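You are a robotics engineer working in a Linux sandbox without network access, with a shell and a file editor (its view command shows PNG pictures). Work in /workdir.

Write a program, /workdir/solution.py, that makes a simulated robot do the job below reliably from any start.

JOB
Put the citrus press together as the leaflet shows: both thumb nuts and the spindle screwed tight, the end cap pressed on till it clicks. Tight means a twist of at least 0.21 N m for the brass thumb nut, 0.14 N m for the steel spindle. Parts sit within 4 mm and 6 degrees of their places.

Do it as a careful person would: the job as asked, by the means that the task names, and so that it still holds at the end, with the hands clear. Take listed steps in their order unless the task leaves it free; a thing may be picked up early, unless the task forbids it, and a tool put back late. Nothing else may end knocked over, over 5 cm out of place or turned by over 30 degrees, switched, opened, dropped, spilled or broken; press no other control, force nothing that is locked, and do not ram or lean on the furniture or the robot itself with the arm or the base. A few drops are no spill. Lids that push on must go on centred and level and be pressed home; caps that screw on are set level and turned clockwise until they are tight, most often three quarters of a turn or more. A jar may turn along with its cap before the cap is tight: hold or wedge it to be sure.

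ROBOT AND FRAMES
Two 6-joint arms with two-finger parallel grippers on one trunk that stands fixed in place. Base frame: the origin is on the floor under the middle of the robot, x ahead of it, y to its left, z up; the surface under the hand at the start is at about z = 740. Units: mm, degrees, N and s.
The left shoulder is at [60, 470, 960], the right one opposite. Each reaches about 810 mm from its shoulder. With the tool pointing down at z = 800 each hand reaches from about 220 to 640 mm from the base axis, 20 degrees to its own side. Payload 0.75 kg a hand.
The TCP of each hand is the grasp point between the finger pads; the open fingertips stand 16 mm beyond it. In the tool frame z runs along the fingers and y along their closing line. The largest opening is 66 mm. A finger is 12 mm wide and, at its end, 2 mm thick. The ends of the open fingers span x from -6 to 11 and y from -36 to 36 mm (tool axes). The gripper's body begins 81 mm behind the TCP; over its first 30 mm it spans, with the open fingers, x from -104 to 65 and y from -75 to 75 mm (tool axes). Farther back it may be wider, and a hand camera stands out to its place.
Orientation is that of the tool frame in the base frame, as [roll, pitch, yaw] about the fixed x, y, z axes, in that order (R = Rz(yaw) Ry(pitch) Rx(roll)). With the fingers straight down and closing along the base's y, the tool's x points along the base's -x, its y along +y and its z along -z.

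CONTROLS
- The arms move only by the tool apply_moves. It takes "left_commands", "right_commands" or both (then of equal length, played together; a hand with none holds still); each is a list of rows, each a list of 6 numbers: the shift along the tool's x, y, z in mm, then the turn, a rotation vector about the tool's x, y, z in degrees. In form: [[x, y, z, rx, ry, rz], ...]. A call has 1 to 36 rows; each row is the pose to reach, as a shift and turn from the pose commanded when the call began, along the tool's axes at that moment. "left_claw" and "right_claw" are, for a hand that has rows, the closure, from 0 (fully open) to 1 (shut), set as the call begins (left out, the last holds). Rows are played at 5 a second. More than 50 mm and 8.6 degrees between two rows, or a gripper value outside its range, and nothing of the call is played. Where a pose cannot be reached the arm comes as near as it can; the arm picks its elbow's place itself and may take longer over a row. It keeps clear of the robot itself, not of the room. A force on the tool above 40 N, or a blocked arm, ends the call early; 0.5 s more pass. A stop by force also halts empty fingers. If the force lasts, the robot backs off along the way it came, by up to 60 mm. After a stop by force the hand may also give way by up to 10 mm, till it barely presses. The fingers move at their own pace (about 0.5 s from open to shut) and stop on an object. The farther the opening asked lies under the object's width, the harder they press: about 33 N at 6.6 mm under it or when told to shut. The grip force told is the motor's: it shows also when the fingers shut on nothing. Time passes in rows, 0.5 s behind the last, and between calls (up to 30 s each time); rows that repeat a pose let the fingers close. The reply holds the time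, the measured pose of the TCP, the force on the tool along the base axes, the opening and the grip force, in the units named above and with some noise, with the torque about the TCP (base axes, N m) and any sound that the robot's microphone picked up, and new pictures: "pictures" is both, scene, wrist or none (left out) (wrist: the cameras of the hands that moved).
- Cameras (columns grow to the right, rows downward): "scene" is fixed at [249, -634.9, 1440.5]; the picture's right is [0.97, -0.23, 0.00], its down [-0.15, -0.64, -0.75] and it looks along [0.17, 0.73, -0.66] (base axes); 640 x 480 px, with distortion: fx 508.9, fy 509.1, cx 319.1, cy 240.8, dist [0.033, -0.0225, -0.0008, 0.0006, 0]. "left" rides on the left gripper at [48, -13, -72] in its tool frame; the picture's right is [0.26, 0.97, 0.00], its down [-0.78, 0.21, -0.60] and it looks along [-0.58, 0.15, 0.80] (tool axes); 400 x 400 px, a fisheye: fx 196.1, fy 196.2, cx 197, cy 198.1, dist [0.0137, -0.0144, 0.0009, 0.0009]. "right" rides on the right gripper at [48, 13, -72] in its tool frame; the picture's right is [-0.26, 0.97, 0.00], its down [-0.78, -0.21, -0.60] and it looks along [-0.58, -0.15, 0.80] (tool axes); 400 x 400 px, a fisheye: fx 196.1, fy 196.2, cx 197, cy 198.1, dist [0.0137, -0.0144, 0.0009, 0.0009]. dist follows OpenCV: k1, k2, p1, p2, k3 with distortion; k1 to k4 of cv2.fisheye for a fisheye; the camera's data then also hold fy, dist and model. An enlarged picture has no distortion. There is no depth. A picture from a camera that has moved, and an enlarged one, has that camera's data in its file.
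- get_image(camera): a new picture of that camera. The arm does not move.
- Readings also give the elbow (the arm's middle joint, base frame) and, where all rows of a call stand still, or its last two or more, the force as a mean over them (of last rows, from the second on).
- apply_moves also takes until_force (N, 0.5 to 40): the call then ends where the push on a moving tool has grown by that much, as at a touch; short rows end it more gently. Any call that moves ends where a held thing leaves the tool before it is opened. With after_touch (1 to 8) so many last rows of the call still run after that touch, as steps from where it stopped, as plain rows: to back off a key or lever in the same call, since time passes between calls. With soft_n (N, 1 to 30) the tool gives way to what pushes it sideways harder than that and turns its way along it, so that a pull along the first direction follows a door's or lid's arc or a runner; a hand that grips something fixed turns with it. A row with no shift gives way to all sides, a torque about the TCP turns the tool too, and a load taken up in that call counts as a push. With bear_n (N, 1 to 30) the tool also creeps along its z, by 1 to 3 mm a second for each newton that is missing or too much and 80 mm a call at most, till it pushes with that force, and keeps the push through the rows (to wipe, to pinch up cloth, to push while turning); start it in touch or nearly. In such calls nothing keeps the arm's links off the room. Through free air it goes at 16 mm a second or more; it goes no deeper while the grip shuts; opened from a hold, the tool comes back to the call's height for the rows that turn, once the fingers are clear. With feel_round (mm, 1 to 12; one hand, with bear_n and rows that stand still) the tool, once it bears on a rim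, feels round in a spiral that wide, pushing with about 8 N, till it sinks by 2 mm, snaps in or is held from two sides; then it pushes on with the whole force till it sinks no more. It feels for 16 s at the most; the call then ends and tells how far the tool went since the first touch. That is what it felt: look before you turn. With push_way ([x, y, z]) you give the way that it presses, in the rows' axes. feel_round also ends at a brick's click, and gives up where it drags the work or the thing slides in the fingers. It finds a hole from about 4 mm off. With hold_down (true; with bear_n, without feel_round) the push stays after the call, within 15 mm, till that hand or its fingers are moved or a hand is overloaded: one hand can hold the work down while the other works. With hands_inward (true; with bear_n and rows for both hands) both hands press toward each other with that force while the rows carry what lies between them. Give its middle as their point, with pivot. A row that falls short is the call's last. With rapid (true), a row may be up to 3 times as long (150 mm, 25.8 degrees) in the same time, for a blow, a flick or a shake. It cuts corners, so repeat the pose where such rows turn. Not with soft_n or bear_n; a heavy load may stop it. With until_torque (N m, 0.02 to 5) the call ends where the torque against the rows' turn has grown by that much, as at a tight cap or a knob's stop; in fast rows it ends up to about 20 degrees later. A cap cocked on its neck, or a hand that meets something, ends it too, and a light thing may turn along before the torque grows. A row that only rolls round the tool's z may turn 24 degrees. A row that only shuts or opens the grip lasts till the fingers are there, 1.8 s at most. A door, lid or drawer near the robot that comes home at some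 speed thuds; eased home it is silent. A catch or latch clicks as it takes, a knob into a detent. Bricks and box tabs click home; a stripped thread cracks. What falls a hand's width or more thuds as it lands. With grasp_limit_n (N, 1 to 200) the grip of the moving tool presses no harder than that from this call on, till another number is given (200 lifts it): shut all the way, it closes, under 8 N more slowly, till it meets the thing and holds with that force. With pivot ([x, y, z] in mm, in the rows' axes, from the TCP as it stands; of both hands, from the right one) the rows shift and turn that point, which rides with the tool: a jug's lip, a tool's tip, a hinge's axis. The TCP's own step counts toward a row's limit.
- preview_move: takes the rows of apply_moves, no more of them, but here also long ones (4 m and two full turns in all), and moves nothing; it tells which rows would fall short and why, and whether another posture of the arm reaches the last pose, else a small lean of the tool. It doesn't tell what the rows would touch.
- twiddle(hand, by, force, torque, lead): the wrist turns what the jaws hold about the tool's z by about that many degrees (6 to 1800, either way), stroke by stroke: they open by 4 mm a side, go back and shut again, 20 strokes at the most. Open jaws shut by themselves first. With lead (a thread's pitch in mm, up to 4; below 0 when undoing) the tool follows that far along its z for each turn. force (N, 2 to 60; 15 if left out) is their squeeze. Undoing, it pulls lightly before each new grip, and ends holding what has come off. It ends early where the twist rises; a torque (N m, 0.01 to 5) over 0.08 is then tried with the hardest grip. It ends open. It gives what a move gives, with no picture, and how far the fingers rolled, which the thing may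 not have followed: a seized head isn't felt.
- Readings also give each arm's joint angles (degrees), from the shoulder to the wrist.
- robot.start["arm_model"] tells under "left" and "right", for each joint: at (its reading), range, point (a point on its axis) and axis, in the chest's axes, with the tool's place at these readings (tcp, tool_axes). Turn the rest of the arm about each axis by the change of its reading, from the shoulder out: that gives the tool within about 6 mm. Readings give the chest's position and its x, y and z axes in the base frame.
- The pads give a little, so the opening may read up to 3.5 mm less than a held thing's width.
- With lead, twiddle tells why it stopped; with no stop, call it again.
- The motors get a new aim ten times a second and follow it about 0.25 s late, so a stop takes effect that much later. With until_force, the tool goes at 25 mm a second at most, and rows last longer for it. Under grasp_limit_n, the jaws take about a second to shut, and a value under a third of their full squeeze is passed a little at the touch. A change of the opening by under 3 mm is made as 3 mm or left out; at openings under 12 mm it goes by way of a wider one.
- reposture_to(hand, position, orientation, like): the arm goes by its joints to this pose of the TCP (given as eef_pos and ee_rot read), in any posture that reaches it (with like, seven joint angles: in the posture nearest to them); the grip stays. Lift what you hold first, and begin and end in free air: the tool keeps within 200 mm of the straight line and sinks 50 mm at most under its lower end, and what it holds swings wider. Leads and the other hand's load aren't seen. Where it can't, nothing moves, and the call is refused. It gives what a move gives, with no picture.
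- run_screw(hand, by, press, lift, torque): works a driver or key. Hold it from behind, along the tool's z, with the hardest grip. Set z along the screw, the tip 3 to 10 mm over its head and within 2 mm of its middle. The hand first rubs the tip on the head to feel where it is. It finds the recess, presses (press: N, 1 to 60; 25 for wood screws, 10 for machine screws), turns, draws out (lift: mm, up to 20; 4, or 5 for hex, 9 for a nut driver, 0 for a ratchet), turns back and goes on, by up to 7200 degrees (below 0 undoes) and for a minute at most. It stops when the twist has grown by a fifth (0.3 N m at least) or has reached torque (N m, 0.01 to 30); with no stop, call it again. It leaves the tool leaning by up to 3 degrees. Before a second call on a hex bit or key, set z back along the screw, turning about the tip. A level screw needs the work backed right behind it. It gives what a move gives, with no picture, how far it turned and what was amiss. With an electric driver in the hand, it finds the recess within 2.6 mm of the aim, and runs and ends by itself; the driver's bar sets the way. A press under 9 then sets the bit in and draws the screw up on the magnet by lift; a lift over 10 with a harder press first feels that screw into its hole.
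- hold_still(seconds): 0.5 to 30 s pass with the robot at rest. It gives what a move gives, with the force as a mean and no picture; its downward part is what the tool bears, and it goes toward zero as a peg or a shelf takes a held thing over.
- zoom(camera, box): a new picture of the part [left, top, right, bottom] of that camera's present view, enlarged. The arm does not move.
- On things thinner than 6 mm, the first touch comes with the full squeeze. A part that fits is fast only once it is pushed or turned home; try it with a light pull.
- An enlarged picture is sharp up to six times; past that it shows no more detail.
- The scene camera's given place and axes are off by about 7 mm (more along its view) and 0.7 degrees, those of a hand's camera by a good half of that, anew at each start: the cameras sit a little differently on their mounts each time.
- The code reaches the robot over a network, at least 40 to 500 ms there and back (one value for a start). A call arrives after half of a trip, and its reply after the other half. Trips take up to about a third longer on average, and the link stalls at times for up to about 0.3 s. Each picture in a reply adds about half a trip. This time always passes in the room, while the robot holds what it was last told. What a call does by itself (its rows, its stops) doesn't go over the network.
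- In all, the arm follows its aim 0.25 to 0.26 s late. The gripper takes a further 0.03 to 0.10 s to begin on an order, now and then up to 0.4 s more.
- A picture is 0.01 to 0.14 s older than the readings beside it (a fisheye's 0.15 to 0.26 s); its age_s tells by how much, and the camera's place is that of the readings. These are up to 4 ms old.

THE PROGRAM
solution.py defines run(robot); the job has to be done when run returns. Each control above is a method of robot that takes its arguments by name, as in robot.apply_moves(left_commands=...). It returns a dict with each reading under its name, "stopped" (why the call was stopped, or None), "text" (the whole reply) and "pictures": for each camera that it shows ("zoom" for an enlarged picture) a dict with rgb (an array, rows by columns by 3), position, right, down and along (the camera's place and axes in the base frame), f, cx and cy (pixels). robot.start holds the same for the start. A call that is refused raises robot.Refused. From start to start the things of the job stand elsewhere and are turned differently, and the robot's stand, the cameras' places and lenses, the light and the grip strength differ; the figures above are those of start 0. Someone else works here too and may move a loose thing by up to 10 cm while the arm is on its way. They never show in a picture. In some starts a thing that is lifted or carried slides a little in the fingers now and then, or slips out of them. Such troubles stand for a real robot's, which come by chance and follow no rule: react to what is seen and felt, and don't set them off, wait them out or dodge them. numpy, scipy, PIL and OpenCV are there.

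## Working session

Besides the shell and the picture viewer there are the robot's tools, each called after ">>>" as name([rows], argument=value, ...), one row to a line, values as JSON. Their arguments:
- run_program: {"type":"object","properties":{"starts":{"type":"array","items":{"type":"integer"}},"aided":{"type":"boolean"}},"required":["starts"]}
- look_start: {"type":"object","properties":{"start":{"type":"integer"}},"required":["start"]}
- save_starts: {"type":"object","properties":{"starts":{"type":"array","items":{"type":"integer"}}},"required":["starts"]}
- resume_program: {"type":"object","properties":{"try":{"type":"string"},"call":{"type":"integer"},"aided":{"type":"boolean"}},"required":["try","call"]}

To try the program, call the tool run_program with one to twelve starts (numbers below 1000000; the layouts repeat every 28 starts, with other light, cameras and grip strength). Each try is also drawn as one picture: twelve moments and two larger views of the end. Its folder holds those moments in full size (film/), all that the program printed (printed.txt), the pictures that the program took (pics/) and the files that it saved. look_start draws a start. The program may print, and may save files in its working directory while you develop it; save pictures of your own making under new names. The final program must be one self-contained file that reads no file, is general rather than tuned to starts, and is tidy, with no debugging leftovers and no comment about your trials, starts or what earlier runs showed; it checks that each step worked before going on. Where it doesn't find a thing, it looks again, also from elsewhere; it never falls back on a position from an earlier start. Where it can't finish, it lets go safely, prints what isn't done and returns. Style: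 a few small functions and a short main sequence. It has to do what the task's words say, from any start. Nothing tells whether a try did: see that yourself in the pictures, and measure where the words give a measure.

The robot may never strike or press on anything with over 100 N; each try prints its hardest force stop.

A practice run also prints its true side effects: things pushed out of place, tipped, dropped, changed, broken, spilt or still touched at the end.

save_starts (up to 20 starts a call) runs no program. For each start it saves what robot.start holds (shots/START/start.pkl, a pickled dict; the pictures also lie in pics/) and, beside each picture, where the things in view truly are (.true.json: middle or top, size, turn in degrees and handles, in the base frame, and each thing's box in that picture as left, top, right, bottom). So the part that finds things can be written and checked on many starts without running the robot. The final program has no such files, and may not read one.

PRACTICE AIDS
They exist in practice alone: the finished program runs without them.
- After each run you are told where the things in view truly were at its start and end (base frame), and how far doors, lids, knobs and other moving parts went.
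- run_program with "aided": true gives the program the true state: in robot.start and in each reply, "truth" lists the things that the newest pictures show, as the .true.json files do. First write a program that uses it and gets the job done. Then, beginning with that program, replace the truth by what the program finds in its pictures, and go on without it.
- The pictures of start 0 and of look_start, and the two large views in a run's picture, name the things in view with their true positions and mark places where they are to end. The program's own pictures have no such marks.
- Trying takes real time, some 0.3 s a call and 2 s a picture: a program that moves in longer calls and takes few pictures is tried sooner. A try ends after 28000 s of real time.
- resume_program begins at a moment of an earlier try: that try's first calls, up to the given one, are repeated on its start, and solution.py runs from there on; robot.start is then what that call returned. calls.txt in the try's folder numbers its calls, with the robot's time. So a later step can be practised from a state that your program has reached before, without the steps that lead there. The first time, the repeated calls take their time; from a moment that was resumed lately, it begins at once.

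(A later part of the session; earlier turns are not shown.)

```bash
cd /workdir; cat src/a_geometry.py src/b_shapes.py src/c_parts.py src/d_robot.py
```

```text
"""Put the citrus press together.

Every part has a shape model whose edges are fitted to the pictures. One Kalman filter
holds the parts' poses together with the errors of the joints and cameras, so each look
also calibrates the robot. Grasps and ways are checked against the same models.
Units are mm and degrees; a pose is a 4 x 4 matrix; a twist is a shift and a rotation
vector along a pose's own axes.
"""
import contextlib
import functools
import itertools
import operator
from collections import namedtuple

import cv2
import numpy as np
from scipy.ndimage import maximum_filter
from scipy.spatial import ConvexHull
from scipy.spatial.transform import Rotation

TABLE = 740.0
UP = np.array([0.0, 0.0, 1.0])


class Trouble(Exception):
    """A step did not work."""


# ---------------------------------------------------------------- geometry

norm, first = np.linalg.norm, operator.itemgetter(0)


def unit(v):
    return v / np.maximum(norm(v, axis=-1, keepdims=True), 1e-9)


def pose(shift=(0, 0, 0), turn=(0, 0, 0)):
    T = np.eye(4)
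    T[:3, :3] = cv2.Rodrigues(np.radians(np.asarray(turn, float)))[0]
    T[:3, 3] = shift
    return T


def about(axis, angle):
    """A turn about the x, y or z axis."""
    i, j = {"x": (1, 2), "y": (2, 0), "z": (0, 1)}[axis]
    T = np.eye(4)
    T[i, i] = T[j, j] = np.cos(np.radians(angle))
    T[j, i] = np.sin(np.radians(angle))
    T[i, j] = -T[j, i]
    return T


def shift(x=0, y=0, z=0):
    T = np.eye(4)
    T[:3, 3] = x, y, z
    return T


def inv(T):
    out = np.eye(4)
    out[:3, :3] = T[:3, :3].T
    out[:3, 3] = -T[:3, 3] @ T[:3, :3]
    return out


def carry(T, points):
    return np.asarray(points) @ T[:3, :3].T + T[:3, 3]


def twist(A, B):
    """The twist that takes pose A to pose B."""
    D = inv(A) @ B
    return np.r_[D[:3, 3], np.degrees(Rotation.from_matrix(D[:3, :3]).as_rotvec())]


def moved(T, by):
    return T @ pose(by[:3], by[3:])


def transfer(T):
    """Maps a frame's twist to that of a frame fixed to it at T."""
    R = T[:3, :3].T
    return np.block([[R, np.radians(R @ np.cross(np.eye(3), T[:3, 3]).T)], [np.zeros((3, 3)), R]])


def angle(a, b):
    return np.degrees(np.arccos(np.clip(unit(a) @ unit(b), -1, 1)))


def heading(v):
    return np.degrees(np.arctan2(v[1], v[0]))


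def leaning(place, yaw=0, tilt=0, spin=0):
    """A tool pose whose fingers lean from straight down toward the heading yaw."""
    return shift(*place) @ about("z", yaw) @ about("y", 180 - tilt) @ about("z", spin)


def pointing(place, target, spin=0):
    way = np.subtract(target, place)
    return leaning(place, heading(way), angle(way, -UP), spin)


def spread(mm, degrees):
    """Covariance of a twist; each argument is one number or three."""
    return np.diag(np.r_[np.broadcast_to(mm, 3), np.broadcast_to(degrees, 3)] ** 2.0)


def grid(*axes):
    return np.stack(np.meshgrid(*axes, indexing="ij"), -1).reshape(-1, len(axes))


def ramp(x, zero, one):
    return np.clip((x - zero) / (one - zero), 0, 1)


# ---------------------------------------------------------------- shapes
# Edges are rows of a point and its tangent; a skin is points all over the surface.

RAY_STEPS = np.r_[np.arange(0.8, 8, 0.8), np.arange(8, 60, 2.0), np.arange(60, 260, 4.0)]


def segment(a, b, step):
    way = np.subtract(b, a)
    count = int(norm(way) / step + 0.5)
    share = (np.arange(count)[:, None] + 0.5) / max(count, 1)
    return np.c_[a + share * way, np.tile(unit(way), (count, 1))]


def circle(x, radius, z, step, y=0):
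    count = max(12, int(2 * np.pi * radius / step))
    a = (np.arange(count) + 0.5) * 2 * np.pi / count
    c, s = np.cos(a), np.sin(a)
    return np.c_[x + radius * c, y + radius * s, np.full(count, z), -s, c, np.zeros(count)]


class Solid:
    def hides(self, points, eye):
        way = eye - points
        far = norm(way, axis=1, keepdims=True)
        steps = np.minimum(RAY_STEPS, far)[..., None]
        return self.holds(points[:, None] + steps * (way / far)[:, None]).any(1)


class Lathe(Solid):
    """A turned solid: a closed (radius, height) outline about an upright axis at x."""

    def __init__(self, outline, x=0):
        self.x, self.outline = x, np.array(outline, float)
        self.sides = np.roll(self.outline, -1, 0) - self.outline
        self.normals = unit(self.sides[:, ::-1] * [1, -1])
        self.sharp = (self.normals * np.roll(self.normals, 1, 0)).sum(1) < 0.82
        self.bottom = self.outline[:, 1].min() - 1
        cells = (self.outline - [0, self.bottom]) * 4
        section = np.zeros(cells.max(0)[::-1].astype(int) + 5, np.uint8)
        cv2.fillPoly(section, [np.int32(np.round(cells * 16))], 1, shift=4)
        self.section = cv2.erode(section, np.ones((3, 3))) > 0

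    def holds(self, points):
        rows, columns = self.section.shape
        r = np.hypot(points[..., 0] - self.x, points[..., 1]) * 4 + 0.5
        z = (points[..., 2] - self.bottom) * 4 + 0.5
        return self.section[np.clip(z, 0, rows - 1).astype(int), np.minimum(r, columns - 1).astype(int)]

    def skin(self, step):
        spots = [corner + share * side for corner, side in zip(self.outline, self.sides)
                 for share in np.arange(0, 0.99, 1 / np.ceil(norm(side) / step))]
        return np.vstack([circle(self.x, r, z, step)[:, :3] for r, z in spots])

    def edges(self, eye, step):
        eye = eye - [self.x, 0, 0]
        far, rows = np.hypot(*eye[:2]), []
        for k, ((r, z), (dr, dz), (nr, nz)) in enumerate(zip(self.outline, self.sides, self.normals)):
            if r > 0:
                ring = circle(self.x, r, z, step)
                outward = ring[:, 4] * eye[0] - ring[:, 3] * eye[1] - r
                one, other = (n[0] * outward + n[1] * (eye[2] - z) > 0 for n in self.normals[[k - 1, k]])
                rows.append(ring[one | other if self.sharp[k] else one ^ other])
            grazing = nr * r - nz * (eye[2] - z)
            if abs(grazing) < nr * far:
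                for a in np.radians(heading(eye)) + np.array([-1, 1]) * np.arccos(grazing / (nr * far)):
                    c, s = np.cos(a), np.sin(a)
                    start = np.array([self.x + r * c, r * s, z])
                    rows.append(segment(start, start + [dr * c, dr * s, dz], step))
        return np.vstack(rows)


def tube(inner, outer, length):
    return Lathe([(inner, 0), (outer, 0), (outer, length), (inner, length)])


class Slab(Solid):
    """A block lying on z = 0, with holes (x, y, radius, height of the floor)."""

    def __init__(self, length, width, height, holes):
        self.size, self.holes = np.array([length / 2, width / 2, height]), holes

    def holds(self, points):
        x, y, z = np.moveaxis(points, -1, 0)
        inside = (abs(x) < self.size[0] - 0.2) & (abs(y) < self.size[1] - 0.2)
        inside &= (z > 0.2) & (z < self.size[2] - 0.2)
        for hx, hy, radius, floor in self.holes:
            inside &= (np.hypot(x - hx, y - hy) > radius + 0.2) | (z < floor - 0.2)
        return inside

    def skin(self, step):
        low = self.size * [-1, -1, 0]
        points = grid(*[np.linspace(a, b, int((b - a) / step) + 2) for a, b in zip(low, self.size)])
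        points = points[((points == low) | (points == self.size)).any(1)]
        return points[self.holds(np.clip(points, low + 1, self.size - 1))]

    def edges(self, eye, step):
        corners = grid([-1, 1], [-1, 1], [0, 1]) * self.size
        rows = [segment(a, b, step) for a, b in itertools.combinations(corners, 2) if (a != b).sum() == 1]
        rows += [circle(x, r, z, step / 1.5, y) for x, y, r, floor in self.holes for z in (floor, self.size[2])]
        return np.vstack(rows)


class Hull:
    """A convex solid round the given corners."""

    def __init__(self, corners):
        self.corners = np.array(corners, float)
        self.planes = np.unique(ConvexHull(self.corners).equations.round(5), axis=0)
        self.middle = (self.corners.min(0) + self.corners.max(0)) / 2
        self.radius = norm(self.corners - self.middle, axis=1).max()

    def skin(self):
        return np.vstack([np.linspace(a, b, int(norm(a - b) / 20) + 2)
                          for a, b in itertools.combinations(self.corners, 2)])

    def beyond(self, points):
        return points @ self.planes[:, :-1].T + self.planes[:, -1]

    def hides(self, points, eye):
        near, far = self.beyond(points), self.beyond(eye)
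        crossing = near / np.where(abs(near - far) < 1e-9, 1e-9, near - far)
        enters = np.where(near > 0, np.where(far > 0, 2, crossing), 0).max(1)
        leaves = np.where((far > 0) & (near <= 0), crossing, 1).min(1)
        return (enters < leaves) & (far.max() > 3)


def box(xs, ys, zs):
    return Hull(grid(xs, ys, zs))


# ---------------------------------------------------------------- the parts

COLUMN = 58.0  # from the base's middle to each column
TIP = 235.0  # height of the columns
RACK_HOLES = [(-30, y, 11.8, 5) for y in (-81, -27, 27, 81)] + [(50, 50, 22.8, 5), (50, -50, 6.3, 5)]


class Kind:
    """Shape and colour of a part. Its origin is the middle of its underside as assembled."""

    def __init__(self, name, colour, solids, count=1, symmetry=0, reversible=False):
        self.name, self.colour, self.solids, self.count = name, colour, solids, count
        self.symmetry = symmetry  # the turn after which it looks the same; 0 for a round part
        self.reversible = reversible  # whether it is the same upside down
        self.skin = np.vstack([solid.skin(5) for solid in solids])
        self.outlines = [skin[ConvexHull(skin).vertices] for skin in (solid.skin(8) for solid in solids)]
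        low, high = self.skin.min(0), self.skin.max(0)
        self.bounds = box(*np.c_[low, high])
        self.height, self.radius = high[2], norm(self.skin[:, :2], axis=1).max()

    def rests(self):
        """The poses in which it may lie on z = 0, its middle over the origin; the upright one first."""
        if self.symmetry:
            return [np.eye(4)]
        outline = np.vstack([self.solids[0].outline * [sign, 1] for sign in (1, -1)])
        hull, centre, rests = ConvexHull(outline), [0, self.skin[:, 2].mean()], [np.eye(4)]
        for (a, b), (nr, nz, offset) in zip(outline[hull.simplices], hull.equations):
            steady = norm(a - b) > -0.45 * (centre[1] * nz + offset) and 0 < (centre - a) @ (b - a) < (b - a) @ (b - a)
            if steady and nr > -1e-6 and -0.99 < nz < 1.01 - 0.1 * self.reversible:
                T = shift(z=-offset) @ about("y", 90 + heading((nr, nz)))
                rests.append(shift(-carry(T, self.bounds.middle)[0]) @ T)
        return sorted(rests, key=lambda T: -T[2, 2])

    def holds(self, points):
        return np.any([solid.holds(points) for solid in self.solids], 0)

    def hides(self, points, eye):
        hidden = self.bounds.hides(points, eye)
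        hidden[hidden] = np.any([solid.hides(points[hidden], eye) for solid in self.solids], 0)
        return hidden

    def edges(self, eye, step):
        rows = np.vstack([solid.edges(eye, step) for solid in self.solids])
        return rows[~np.any([solid.hides(rows[:, :3], eye) for solid in self.solids], 0)]


def bar(width, height, hole, middle_hole=None):
    holes = [(-COLUMN, 0, hole, 0), (COLUMN, 0, hole, 0)]
    return Slab(152, width, height, holes + ([(0, 0, middle_hole, 0)] if middle_hole else []))


def column(x):
    return Lathe([(0, 20), (6, 20), (6, 206.5), (4, 206.5), (4, 234), (3, TIP), (0, TIP)], x)


BASE = Kind("base", "red", [Slab(170, 110, 20, [(0, 0, 29.8, 15)]), column(-COLUMN), column(COLUMN)], symmetry=180)
RACK = Kind("rack", "pine", [Slab(200, 210, 35, RACK_HOLES)], symmetry=360)
DISH = Kind("drip dish", "black", [Lathe([(0, 0), (29, 0), (29, 14), (25.4, 14), (25.4, 3), (0, 3)])])
BEAKER = Kind("beaker", "steel", [Lathe([(0, 0), (22.5, 0), (28, 60), (26.6, 60), (21.2, 2), (0, 2)])])
SLEEVE = Kind("sleeve", "black", [tube(6.6, 11, 85)], count=2, reversible=True)
BRACKET = Kind("bracket", "red", [bar(58, 8, 6.8, 22.2)], symmetry=180)
CONE = Kind("juice cone", "steel", [
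    Lathe([(4, 0), (7, 0), (20, 19.5), (29, 19.5), (29, 29), (19.3, 29), (18.3, 28), (18.3, 21)])])
SIEVE = Kind("pip sieve", "brass", [
    Lathe([(0, 0), (17, 0), (17, 7), (27, 7), (27, 16), (15.6, 16), (15.6, 9), (0, 9)])])
REAMER = Kind("reamer", "white", [
    Lathe([(0, 0), (14, 0), (14, 6), (18, 6), (18, 11), (16.5, 19), (13.5, 26), (9, 31.5), (3.5, 35), (0, 35)])])
SPRING = Kind("spring", "steel", [tube(8, 9.8, 55)], count=2, reversible=True)
PLATE = Kind("press plate", "steel", [
    bar(30, 8, 6.8), Lathe([(0, 0), (28, 0), (28, 4), (27, 10), (20, 16.5), (11, 21), (0, 22)])], symmetry=180)
BRIDGE = Kind("bridge", "red", [bar(30, 14, 4.5, 5.5)], symmetry=180)
NUT = Kind("thumb nut", "brass", [Lathe([(4.2, 0), (9, 0), (9, 5.5), (14.7, 5.5), (14.7, 15), (4.2, 15)])], count=2)
SPINDLE = Kind("spindle", "steel", [
    Lathe([(0, 0), (4.8, 0), (4.8, 27.5), (13, 27.5), (13, 43), (5, 43), (5, 67), (0, 67)])])
WHEEL = Kind("handwheel", "black", [tube(5.5, 27.4, 11.5)], reversible=True)
CAP = Kind("end cap", "red", [Lathe([(5, 0), (10, 0), (10, 13), (7, 17), (0, 17), (0, 12), (5, 12)])])
LOOSE = [RACK, BRACKET, BRIDGE, PLATE, WHEEL, DISH, SIEVE, BEAKER, CONE, REAMER, SLEEVE, NUT, CAP, SPRING, SPINDLE]


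# ---------------------------------------------------------------- the robot's build
# Joints: waist, shoulder, elbow, forearm roll, wrist, hand roll.

SIDES = {"left": 1, "right": -1}
UPPER_ARM, ELBOW_BEND, FOREARM, HAND = 305.85, 11.23, 300.0, 199.7
JOINT_RANGE = np.array([[-175, -104, 2, -175, -105, -175], [175, 70, 178, 175, 126, 175]])
JOINT_AXES = [2, 1, 1, 2, 1, 2]
OPEN = 66.0
FINGERTIP = 16.0
PAD = shift(2, 0, 11)  # where the fingers hold a small thing
ARM_HULLS = {1: box((-35, 35), (-30, 30), (0, 320)), 2: box((-28, 28), (-38, 38), (-30, 300)),
             4: box((-25, 25), (-30, 30), (-20, 70))}
PLATFORM = box((-250, 200), (-620, 620), (780, 835))


def shoulder(side):
    return np.array([60.0, 470.0 * side, 960.0])


def links(side, q):
    """The frames of the six joints and of the tool."""
    frames = [shift(*shoulder(side)) @ about("z", q[0])]
    for length, axis, turn in ((0, "y", q[1] + ELBOW_BEND), (UPPER_ARM, "y", q[2] - ELBOW_BEND),
                               (FOREARM, "z", q[3]), (0, "y", q[4]), (0, "z", q[5]), (HAND, "z", 0)):
        frames.append(frames[-1] @ shift(z=length) @ about(axis, turn))
    return frames


def tool_at(side, q):
    return links(side, q)[-1]


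def jacobian(side, q):
    """The tool's twist for a degree of each joint."""
    *frames, tool = links(side, q)
    return np.array([transfer(inv(F) @ tool)[:, 3 + axis] for F, axis in zip(frames, JOINT_AXES)]).T


def postures(side, T):
    """Both sets of joint angles, elbow up, that put the tool at T, or as near as the arm is long."""
    wrist = T[:3, 3] - HAND * T[:3, 2] - shoulder(side)
    bend = np.arccos(np.clip((wrist @ wrist - UPPER_ARM ** 2 - FOREARM ** 2) / (2 * UPPER_ARM * FOREARM), -1, 1))
    raised = angle(wrist, UP) - np.degrees(np.arctan2(FOREARM * np.sin(bend), UPPER_ARM + FOREARM * np.cos(bend)))
    R = inv(about("z", heading(wrist)) @ about("y", raised + np.degrees(bend))) @ T
    q = np.array([heading(wrist), raised - ELBOW_BEND, np.degrees(bend) + ELBOW_BEND,
                  heading(R[:2, 2]), angle(R[:3, 2], UP), heading([-R[2, 0], R[2, 1]])])
    flipped = np.r_[q[:3], q[3] % 360 - 180, -q[4], q[5] % 360 - 180]
    return [q, flipped]


def weight_on_joints(q):
    """Roughly the torque of the arm's own weight on the shoulder and the elbow, in N m."""
    elbow, wrist, tool = (links(1, np.r_[0, q[1:]])[k][0, 3] - 60 for k in (2, 3, 6))
    beyond = 1.1 * wrist + 0.35 * tool
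    return 9.81e-3 * np.array([0, beyond + 0.82 * elbow, beyond - 1.45 * elbow, 0, 0, 0])


def ease(q):
    """How far the joints are from their stops, from a stretched elbow and from a straight wrist."""
    return min(*(q - JOINT_RANGE[0]), *(JOINT_RANGE[1] - q), q[2] - ELBOW_BEND - 10, abs(q[4]))


def straight(side, q, T, step=15):
    """Joint angles along the straight way from q to the tool pose T; None if the arm cannot go it."""
    start, path = tool_at(side, q), [q]
    way = twist(start, T)
    count = int(max(norm(way[:3]) / step, norm(way[3:]) / 4)) + 1
    for k in range(count):
        path.append(min(postures(side, moved(start, way * (k + 1) / count)), key=lambda q: norm(q - path[-1])))
    smooth = abs(np.diff(path, axis=0)).max() < 15 + step / 2
    return path[1:] if smooth and min(map(ease, path[1:])) > -6 else None


def sweep(side, route):
    """Joint angles, a row apart, along straight legs between sets of joint angles."""
    path = []
    for start, end in itertools.pairwise(route):
        speeds = np.array([jacobian(side, q) @ (end - start) for q in np.linspace(start, end, 5)])
        rows = max(norm(speeds[:, :3], axis=1).max() / 32, norm(speeds[:, 3:], axis=1).max() / 6, abs(end - start).max() / 9)
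        path += list(np.linspace(start, end, int(rows) + 2)[1:])
    return path


def finger(sign, gap):
    sections = (((-3, 11), (0, 2), FINGERTIP), ((-24, 32), (3, 22), -48), ((-16, 20), (3, 24), -82))
    return Hull([(x, sign * (gap / 2 + y), z) for xs, ys, z in sections for x in xs for y in ys])


@functools.cache
def gripper(side, gap):
    """The hand as convex pieces in the tool's frame: two fingers, rail, motor, lever and camera."""
    lever = [(x, y, z) for x, z in ((-104, -96), (-111, -128), (-62, -118), (-30, -125), (-30, -150)) for y in (-25, 25)]
    return [finger(1, gap), finger(-1, gap), box((-16, 20), (-75, 75), (-104, -81)),
            box((-32, 30), (-28, 28), (-165, -95)), Hull(lever), box((20, 68), (-side * 27, -side), (-92, -68))]


def arm_pieces(side, q, gap):
    """The whole arm as (pose, hull) pairs, the hand's first."""
    frames = links(side, q)
    return [(frames[6], hull) for hull in gripper(side, round(gap))] + [(frames[k], ARM_HULLS[k]) for k in ARM_HULLS]
```

```bash
cd /workdir; cat src/e_belief.py src/f_pictures.py
```

```text
# ---------------------------------------------------------------- what is known

class Node:
    """A pose relative to a parent node, or to the room, whose error the belief tracks."""

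    def __init__(self, local=np.eye(4), parent=None):
        self.local, self.parent = local, parent

    @property
    def pose(self):
        return self.parent.pose @ self.local if self.parent else self.local

    def slopes(self):
        """How the pose's twist follows from the errors of the nodes: {node: 6 x 6}."""
        return {**(chain(transfer(self.local), self.parent.slopes()) if self.parent else {}), self: np.eye(6)}

    def correct(self, by):
        self.local = moved(self.local, by)


class Thing(Node):
    def __init__(self, kind):
        super().__init__()
        self.kind = kind

    @property
    def middle(self):
        return carry(self.pose, self.kind.bounds.middle)


class JointErrors:
    def __init__(self):
        self.value = np.zeros(6)

    def correct(self, by):
        self.value = self.value + by


class Stance(Node):
    """The true tool pose for one reading: the joints are off by a fixed amount and give under weight."""

    def __init__(self, arm, reading):
        super().__init__()
        self.arm, self.reading, self.weight, self.looked = arm, reading, weight_on_joints(reading), False

    @property
    def joints(self):
        return self.reading + self.arm.offsets.value + self.arm.give.value * self.weight

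    @property
    def pose(self):
        return tool_at(self.arm.side, self.joints) @ self.local

    def slopes(self):
        J = jacobian(self.arm.side, self.joints)
        return {self.arm.offsets: J, self.arm.give: J * self.weight, self: np.eye(6)}


def about_point(noise, T):
    """The noise of a node's twist, given as that of a frame at T on the node."""
    return transfer(inv(T)) @ noise @ transfer(inv(T)).T


def chain(matrix, slopes):
    return {node: matrix @ slope for node, slope in slopes.items()}


def relative(frame, node):
    """The pose of node as seen from frame, and its slopes."""
    T = inv(frame.pose) @ node.pose
    slopes = chain(-transfer(T), frame.slopes())
    for other, slope in node.slopes().items():
        slopes[other] = slopes.get(other, 0) + slope
    return T, slopes


class Belief:
    """An extended Kalman filter over nodes with six unknowns each."""

    def __init__(self):
        self.nodes, self.cov = [], np.zeros((0, 0))

    def rows(self, slopes):
        return np.hstack([slopes.get(node, np.zeros((6, 6))) for node in self.nodes] + [np.zeros((6, 0))])

    def doubt(self, slopes):
        J = self.rows(slopes)
        return J @ self.cov @ J.T

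    def define(self, node, noise, slopes=None):
        """Gives node a new error: a blend of present errors, plus noise."""
        J = self.rows(slopes or {})
        cross = J @ self.cov
        self.cov = np.block([[self.cov, cross.T], [cross, cross @ J.T + noise]])
        self.nodes.append(node)
        if self.nodes.count(node) > 1:
            self.forget(node)
        return node

    def forget(self, node):
        k = self.nodes.index(node)
        block = slice(6 * k, 6 * k + 6)
        self.cov = np.delete(np.delete(self.cov, block, 0), block, 1)
        del self.nodes[k]

    def loosen(self, node, noise):
        self.define(node, noise, {node: np.eye(6)})

    def attach(self, node, parent, noise):
        """Leaves node where it is, but lets it ride on parent from now on."""
        node.local, slopes = relative(parent, node)
        node.parent = parent
        self.define(node, noise, slopes)

    def measure(self, frame, node, seen, weight, pull=0):
        """Takes in that node is at the pose seen from frame. weight is that pose's inverse
        covariance, pull the slope that the evidence still has there."""
        total = np.zeros(len(self.cov))
        for _ in range(4):
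            T, slopes = relative(frame, node)
            J = self.rows(slopes)
            gain = self.cov @ J.T @ np.linalg.inv(np.eye(6) + weight @ J @ self.cov @ J.T)
            change = gain @ (weight @ (twist(T, seen) + J @ total) + pull) - total
            total += change
            for each, by in zip(self.nodes, change.reshape(-1, 6)):
                each.correct(by)
            if abs(change).max() < 0.3:
                break
        self.cov = self.cov - gain @ weight @ J @ self.cov
        self.cov = (self.cov + self.cov.T) / 2


# ---------------------------------------------------------------- pictures

def camera_pose(picture):
    axes = np.array([picture["right"], picture["down"], picture["along"]]).T
    return pose(picture["position"], np.degrees(Rotation.from_matrix(axes).as_rotvec()))


def whole_view_pixels(picture, points):
    """Where points in a camera's frame lie in its whole fisheye picture."""
    across = np.hypot(points[:, 0], points[:, 1]) + 1e-9
    off = np.minimum(np.arctan2(across, points[:, 2]), 1.3)
    return points[:, :2] * (picture["f"] * off / across)[:, None] + [picture["cx"], picture["cy"]]


def tints(rgb):
    """Per pixel: red and blue against green, and brightness, as logarithms."""
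    r, g, b = np.moveaxis(np.float32(rgb) + 8, -1, 0)
    return np.log(np.stack([r / g, b / g, (r + g + b) / 3], -1))


def wood_tint(images):
    pixels = np.vstack([tints(image[::3, ::3]).reshape(-1, 3) for image in images])
    red, blue, _ = pixels.T
    wood = pixels[(red - blue > 0.3) & (abs(red + 0.7 * blue) < 0.2)]
    return np.median(wood[wood[:, 2] > np.percentile(wood[:, 2], 30)], 0)


def likeness(colour, tint):
    """From 0 to 1: how well tints, taken relative to the table's, go with a part's colour."""
    red, blue, bright = np.moveaxis(tint, -1, 0)
    redness = red + 0.7 * blue
    grey = ramp(blue - red, 0.18, 0.4) * ramp(abs(redness), 0.25, 0.15)
    return {"red": ramp(redness, 0.12, 0.28),
            "brass": ramp(-redness, 0.09, 0.2),
            "pine": ramp(0.2 * bright - redness, -0.03, 0.12) * ramp(blue - red, 0.45, 0.3),
            "black": np.maximum(grey * ramp(bright, 0, -0.4), ramp(bright, -0.8, -1.1) * ramp(redness, 0.25, 0.15)),
            "white": ramp(blue - red, 0.15, 0.35) * ramp(bright, -0.3, 0),
            "steel": grey}[colour]


class Camera:
    """A hand's camera at one moment."""

    def __init__(self, arm):
        self.arm, self.stance = arm, arm.stances[-1]

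    @property
    def pose(self):
        return self.stance.pose @ self.arm.mount.local

    def slopes(self):
        return {**chain(transfer(self.arm.mount.local), self.stance.slopes()), self.arm.mount: np.eye(6)}


class View:
    """An enlarged picture, the camera that took it, and how the arms stood at that time."""

    def __init__(self, picture, arm):
        self.camera, self.arms = Camera(arm), [(each.stances[-1], each.gap) for each in (arm, arm.other)]
        self.camera.stance.looked = True
        self.focal, self.centre = picture["f"], np.array([picture["cx"], picture["cy"]])
        self.size = np.array(np.shape(picture["rgb"])[1::-1])
        self.image = cv2.GaussianBlur(np.uint8(picture["rgb"]), (0, 0), 0.8)
        self.level, self.colours = np.float16(cv2.GaussianBlur(self.image.mean(2), (0, 0), 2.5) + 30), {}

    def robot_pieces(self):
        pieces = [piece for stance, gap in self.arms for piece in arm_pieces(stance.arm.side, stance.joints, gap)]
        return pieces + [(np.eye(4), PLATFORM)]

    def project(self, points):
        return points[..., :2] / np.maximum(points[..., 2:], 1) * self.focal + self.centre

    def shows(self, pixels):
        return ((pixels > 3) & (pixels < self.size - 4)).all(-1)

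    def off_middle(self, point):
        return norm(self.project(carry(inv(self.camera.pose), point)) / self.size - 0.5)

    def trace(self, T, edges):
        """Pixels and normals of the edges of a part at T in the camera's frame."""
        pixels = self.project(carry(T, edges[:, :3]))
        along = unit(self.project(carry(T, edges[:, :3] + 0.2 * edges[:, 3:])) - pixels)
        return pixels, along[:, ::-1] * [1, -1]

    def ridges(self):
        """For eight directions, how much more of an edge lies at each pixel than round about."""
        gx, gy = (cv2.Sobel(self.image, cv2.CV_32F, *d) / (4 * self.level[..., None]) for d in ((1, 0), (0, 1)))
        xx, xy, yy = (gx * gx).sum(2), (gx * gy).sum(2), (gy * gy).sum(2)
        total, maps = xx + yy + 1e-6, []
        for a in np.arange(8, dtype=np.float32) * np.float32(np.pi / 8):
            share = (np.cos(a) ** 2 * xx + np.sin(2 * a) * xy + np.sin(a) ** 2 * yy) / total
            ridge = cv2.blur(cv2.dilate(total / (total + 0.02) * np.square(share * share), None), (3, 3))
            maps.append(np.int8(127 * (ridge - cv2.blur(ridge, (31, 31)))))
        return np.array(maps)

    def edginess(self, pixels, normals):
        direction = np.round(np.arctan2(normals[:, 1], normals[:, 0]) * 8 / np.pi).astype(int) % 8
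        x, y = np.moveaxis(np.clip(pixels + 0.5, 0, self.size - 1).astype(int), -1, 0)
        return self.ridges[direction, y, x] / 127

    def snap(self, pixels, normals, reach):
        """How far along each normal the nearest strong edge lies, and how strong it is."""
        offsets = np.arange(-reach - 1, reach + 1.01, 0.5)
        lines = pixels[:, None] + offsets[:, None] * normals[:, None]
        aside = normals[:, None, ::-1] * [1.5, -1.5]
        image = np.float32(self.image)
        profile = sum(cv2.remap(image, np.float32(lines + k * aside), None, cv2.INTER_LINEAR,
                                borderMode=cv2.BORDER_REPLICATE) for k in (-1, 0, 1)) / 3
        x, y = pixels.astype(int).T
        rise = norm(profile[:, 4:] - profile[:, :-4], axis=2) / self.level[y, x, None]
        before, here, after, offsets = rise[:, :-2], rise[:, 1:-1], rise[:, 2:], offsets[3:-3]
        merit = ((here >= before) & (here > after)) * np.minimum(here, 0.6) * np.exp(-(offsets / reach) ** 2)
        best = np.arange(len(pixels)), merit.argmax(1)
        a, b, c, found = before[best], here[best], after[best], merit[best] > 0
        return offsets[best[1]] + found * 0.25 * (a - c) / np.minimum(a - 2 * b + c, -1e-6), found * ramp(b, 0.04, 0.24)

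    def visible(self, points, others):
        """Which of these points of the room are neither behind the robot nor behind the other things."""
        eye, free = self.camera.pose[:3, 3], np.ones(len(points), bool)
        for T, shape in self.robot_pieces() + [(thing.pose, thing.kind) for thing in others]:
            back = inv(T)
            free[free] = ~shape.hides(carry(back, points[free]), carry(back, eye))
        return free

    def outlook(self):
        """A picture of how steeply the camera looks down on the table, past the robot."""
        C, (columns, rows) = self.camera.pose, (np.arange(4, n, 8) for n in self.size)
        rays = unit(grid(columns - self.centre[0], rows - self.centre[1], [self.focal])) @ C[:3, :3].T
        steep = np.maximum(-rays[:, 2], 0.01)
        clear = self.visible(C[:3, 3] + rays * ((C[2, 3] - TABLE) / steep)[:, None], [])
        return cv2.erode(np.float32(clear * steep ** 2).reshape(len(columns), -1).T, None)

    def colour(self, name):
        """A picture of how much each place has that colour."""
        if name not in self.colours:
            self.colours[name] = np.uint8(255 * likeness(name, tints(self.image[::2, ::2]) - self.camera.arm.wood))
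        return self.colours[name] / np.float32(255)

    def uncovered(self, things):
        """A half-size picture of the outlook, without where these things show."""
        picture = cv2.resize(self.outlook, self.size // 2)
        for thing in things:
            for points in thing.kind.outlines:
                points = carry(inv(self.camera.pose) @ thing.pose, points)
                if points[:, 2].min() > 10:
                    outline = cv2.convexHull(np.int32(self.project(points) / 2))
                    cv2.polylines(cv2.fillConvexPoly(picture, outline, 0), [outline], True, 0, 3)
        return picture

    def edges_of(self, kind, T, others, gap=4):
        """The edges that a part at T in the camera's frame shows, about gap pixels apart."""
        edges = kind.edges(inv(T)[:3, 3], max(0.4, gap * max(T[2, 3], 40) / self.focal))
        edges = edges[self.shows(self.project(carry(T, edges[:, :3])))]
        return edges[self.visible(carry(self.camera.pose @ T, edges[:, :3]), others)]

    def pixel_slopes(self, T, points):
        """For each point of a part at T: its pixel's motion for the part's twist, 2 x 6."""
        steps = [self.project(carry(moved(T, step), points)) for step in np.eye(6) * 0.01]
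        return (np.stack(steps, -1) - self.project(carry(T, points))[..., None]) * 100


Sighting = namedtuple("Sighting", "pose weight pull found count surprise")


def slide(view, edges, T, doubt):
    """The twist that moves the edges, within the doubt, to where the picture has most like them.
    It tries shifts in the picture, and the one other motion that changes their shape most."""
    edges, root = edges[::1 + len(edges) // 130], np.linalg.cholesky(doubt)
    J = view.pixel_slopes(T, edges[:, :3])
    warps = np.einsum("ni,nij->nj", view.trace(T, edges)[1], J - J.mean(0)) @ root
    _, sizes, ways = np.linalg.svd(warps / np.sqrt(len(edges)), full_matrices=False)
    way, count, J = root @ ways[0], min(int(sizes[0]), 10), J.mean(0)
    doubt = doubt - np.outer(way, way) * (1 - 1 / (1 + count) ** 2)
    scatter = J @ doubt @ J.T + np.eye(2)
    reach = min(int(3 * np.sqrt(scatter.diagonal().max())), 45)
    offsets = grid(*[np.arange(-reach, reach + 1, 1 + reach // 15)] * 2)
    unlikely = ((offsets @ np.linalg.inv(scatter)) * offsets).sum(1)
    offsets, unlikely, tried = offsets[unlikely < 10], unlikely[unlikely < 10], []
    for amount in np.arange(-count, count + 1) * 2.5 / (count + 0.5):
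        pixels, normals = view.trace(moved(T, amount * way), edges)
        merit = view.edginess(pixels + offsets[:, None], normals).mean(1) - 0.005 * (unlikely + amount ** 2)
        tried.append((merit.max(), amount * way + doubt @ J.T @ np.linalg.solve(scatter, offsets[merit.argmax()])))
    return max(tried, key=first)[1]


def fit_from(start, view, kind, expected, doubt, others):
    edges = view.edges_of(kind, moved(expected, start), others)
    if len(edges) < 15:
        return None
    by, prior = start + slide(view, edges, moved(expected, start), doubt), np.linalg.inv(doubt)
    for step, reach in enumerate((5, 4, 3, 2, 2)):
        T = moved(expected, by)
        edges = view.edges_of(kind, T, others) if step in (0, 3) else edges
        edges = edges[view.shows(view.project(carry(T, edges[:, :3])))]
        if len(edges) < 15:
            return None
        pixels, normals = view.trace(T, edges)
        misses, strength = view.snap(pixels, normals, reach)
        J, change = np.einsum("ni,nij->nj", normals, view.pixel_slopes(T, edges[:, :3])), np.zeros(6)
        for width in np.array([0.6, 0.4, 0.3, 0.3]) * reach:
            weights = strength / (1 + ((misses - J @ change) / width) ** 2) ** 2
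            weight = J.T @ (J * weights[:, None])
            change = np.linalg.solve(weight + prior, J.T @ (weights * misses) - prior @ by)
        by = by + change
    sight = inv(T)[:3, 3] - kind.bounds.middle
    blur = 0.08 + 0.3 * norm(sight) / view.focal
    slack = spread(blur, 0.08 + 20 * blur / kind.bounds.radius)
    slack[:3, :3] += (0.003 + blur / kind.radius) ** 2 * np.outer(sight, sight)
    slack = about_point(slack, shift(*kind.bounds.middle))
    found = (strength * (abs(misses - J @ change) < 1)).mean()
    soften = np.linalg.inv(np.eye(6) + weight @ slack)
    return Sighting(moved(expected, by), soften @ weight, soften @ prior @ by, found, len(edges), np.sqrt(by @ prior @ by))


def fit(view, kind, expected, doubt, others, tries=0):
    """Fits a part's edges to the picture, with so many more tries if the fit is poor. Gives its pose in
    the camera's frame, with the share of its edges that were found; or None where too little of it shows."""
    best, chance = fit_from(np.zeros(6), view, kind, expected, doubt, others), np.random.default_rng(0)
    for k in range(tries):
        if best is None or best.found > 0.75:
            break
        start = np.linalg.cholesky(doubt) @ chance.normal(size=6)
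        again = fit_from(0.7 * start if k % 2 else twist(expected, best.pose) + 0.1 * k ** 0.5 * start,
                         view, kind, expected, doubt, others)
        if again and again.count > 0.7 * best.count and again.found - 0.02 * again.surprise > best.found - 0.02 * best.surprise:
            best = again
    return best
```

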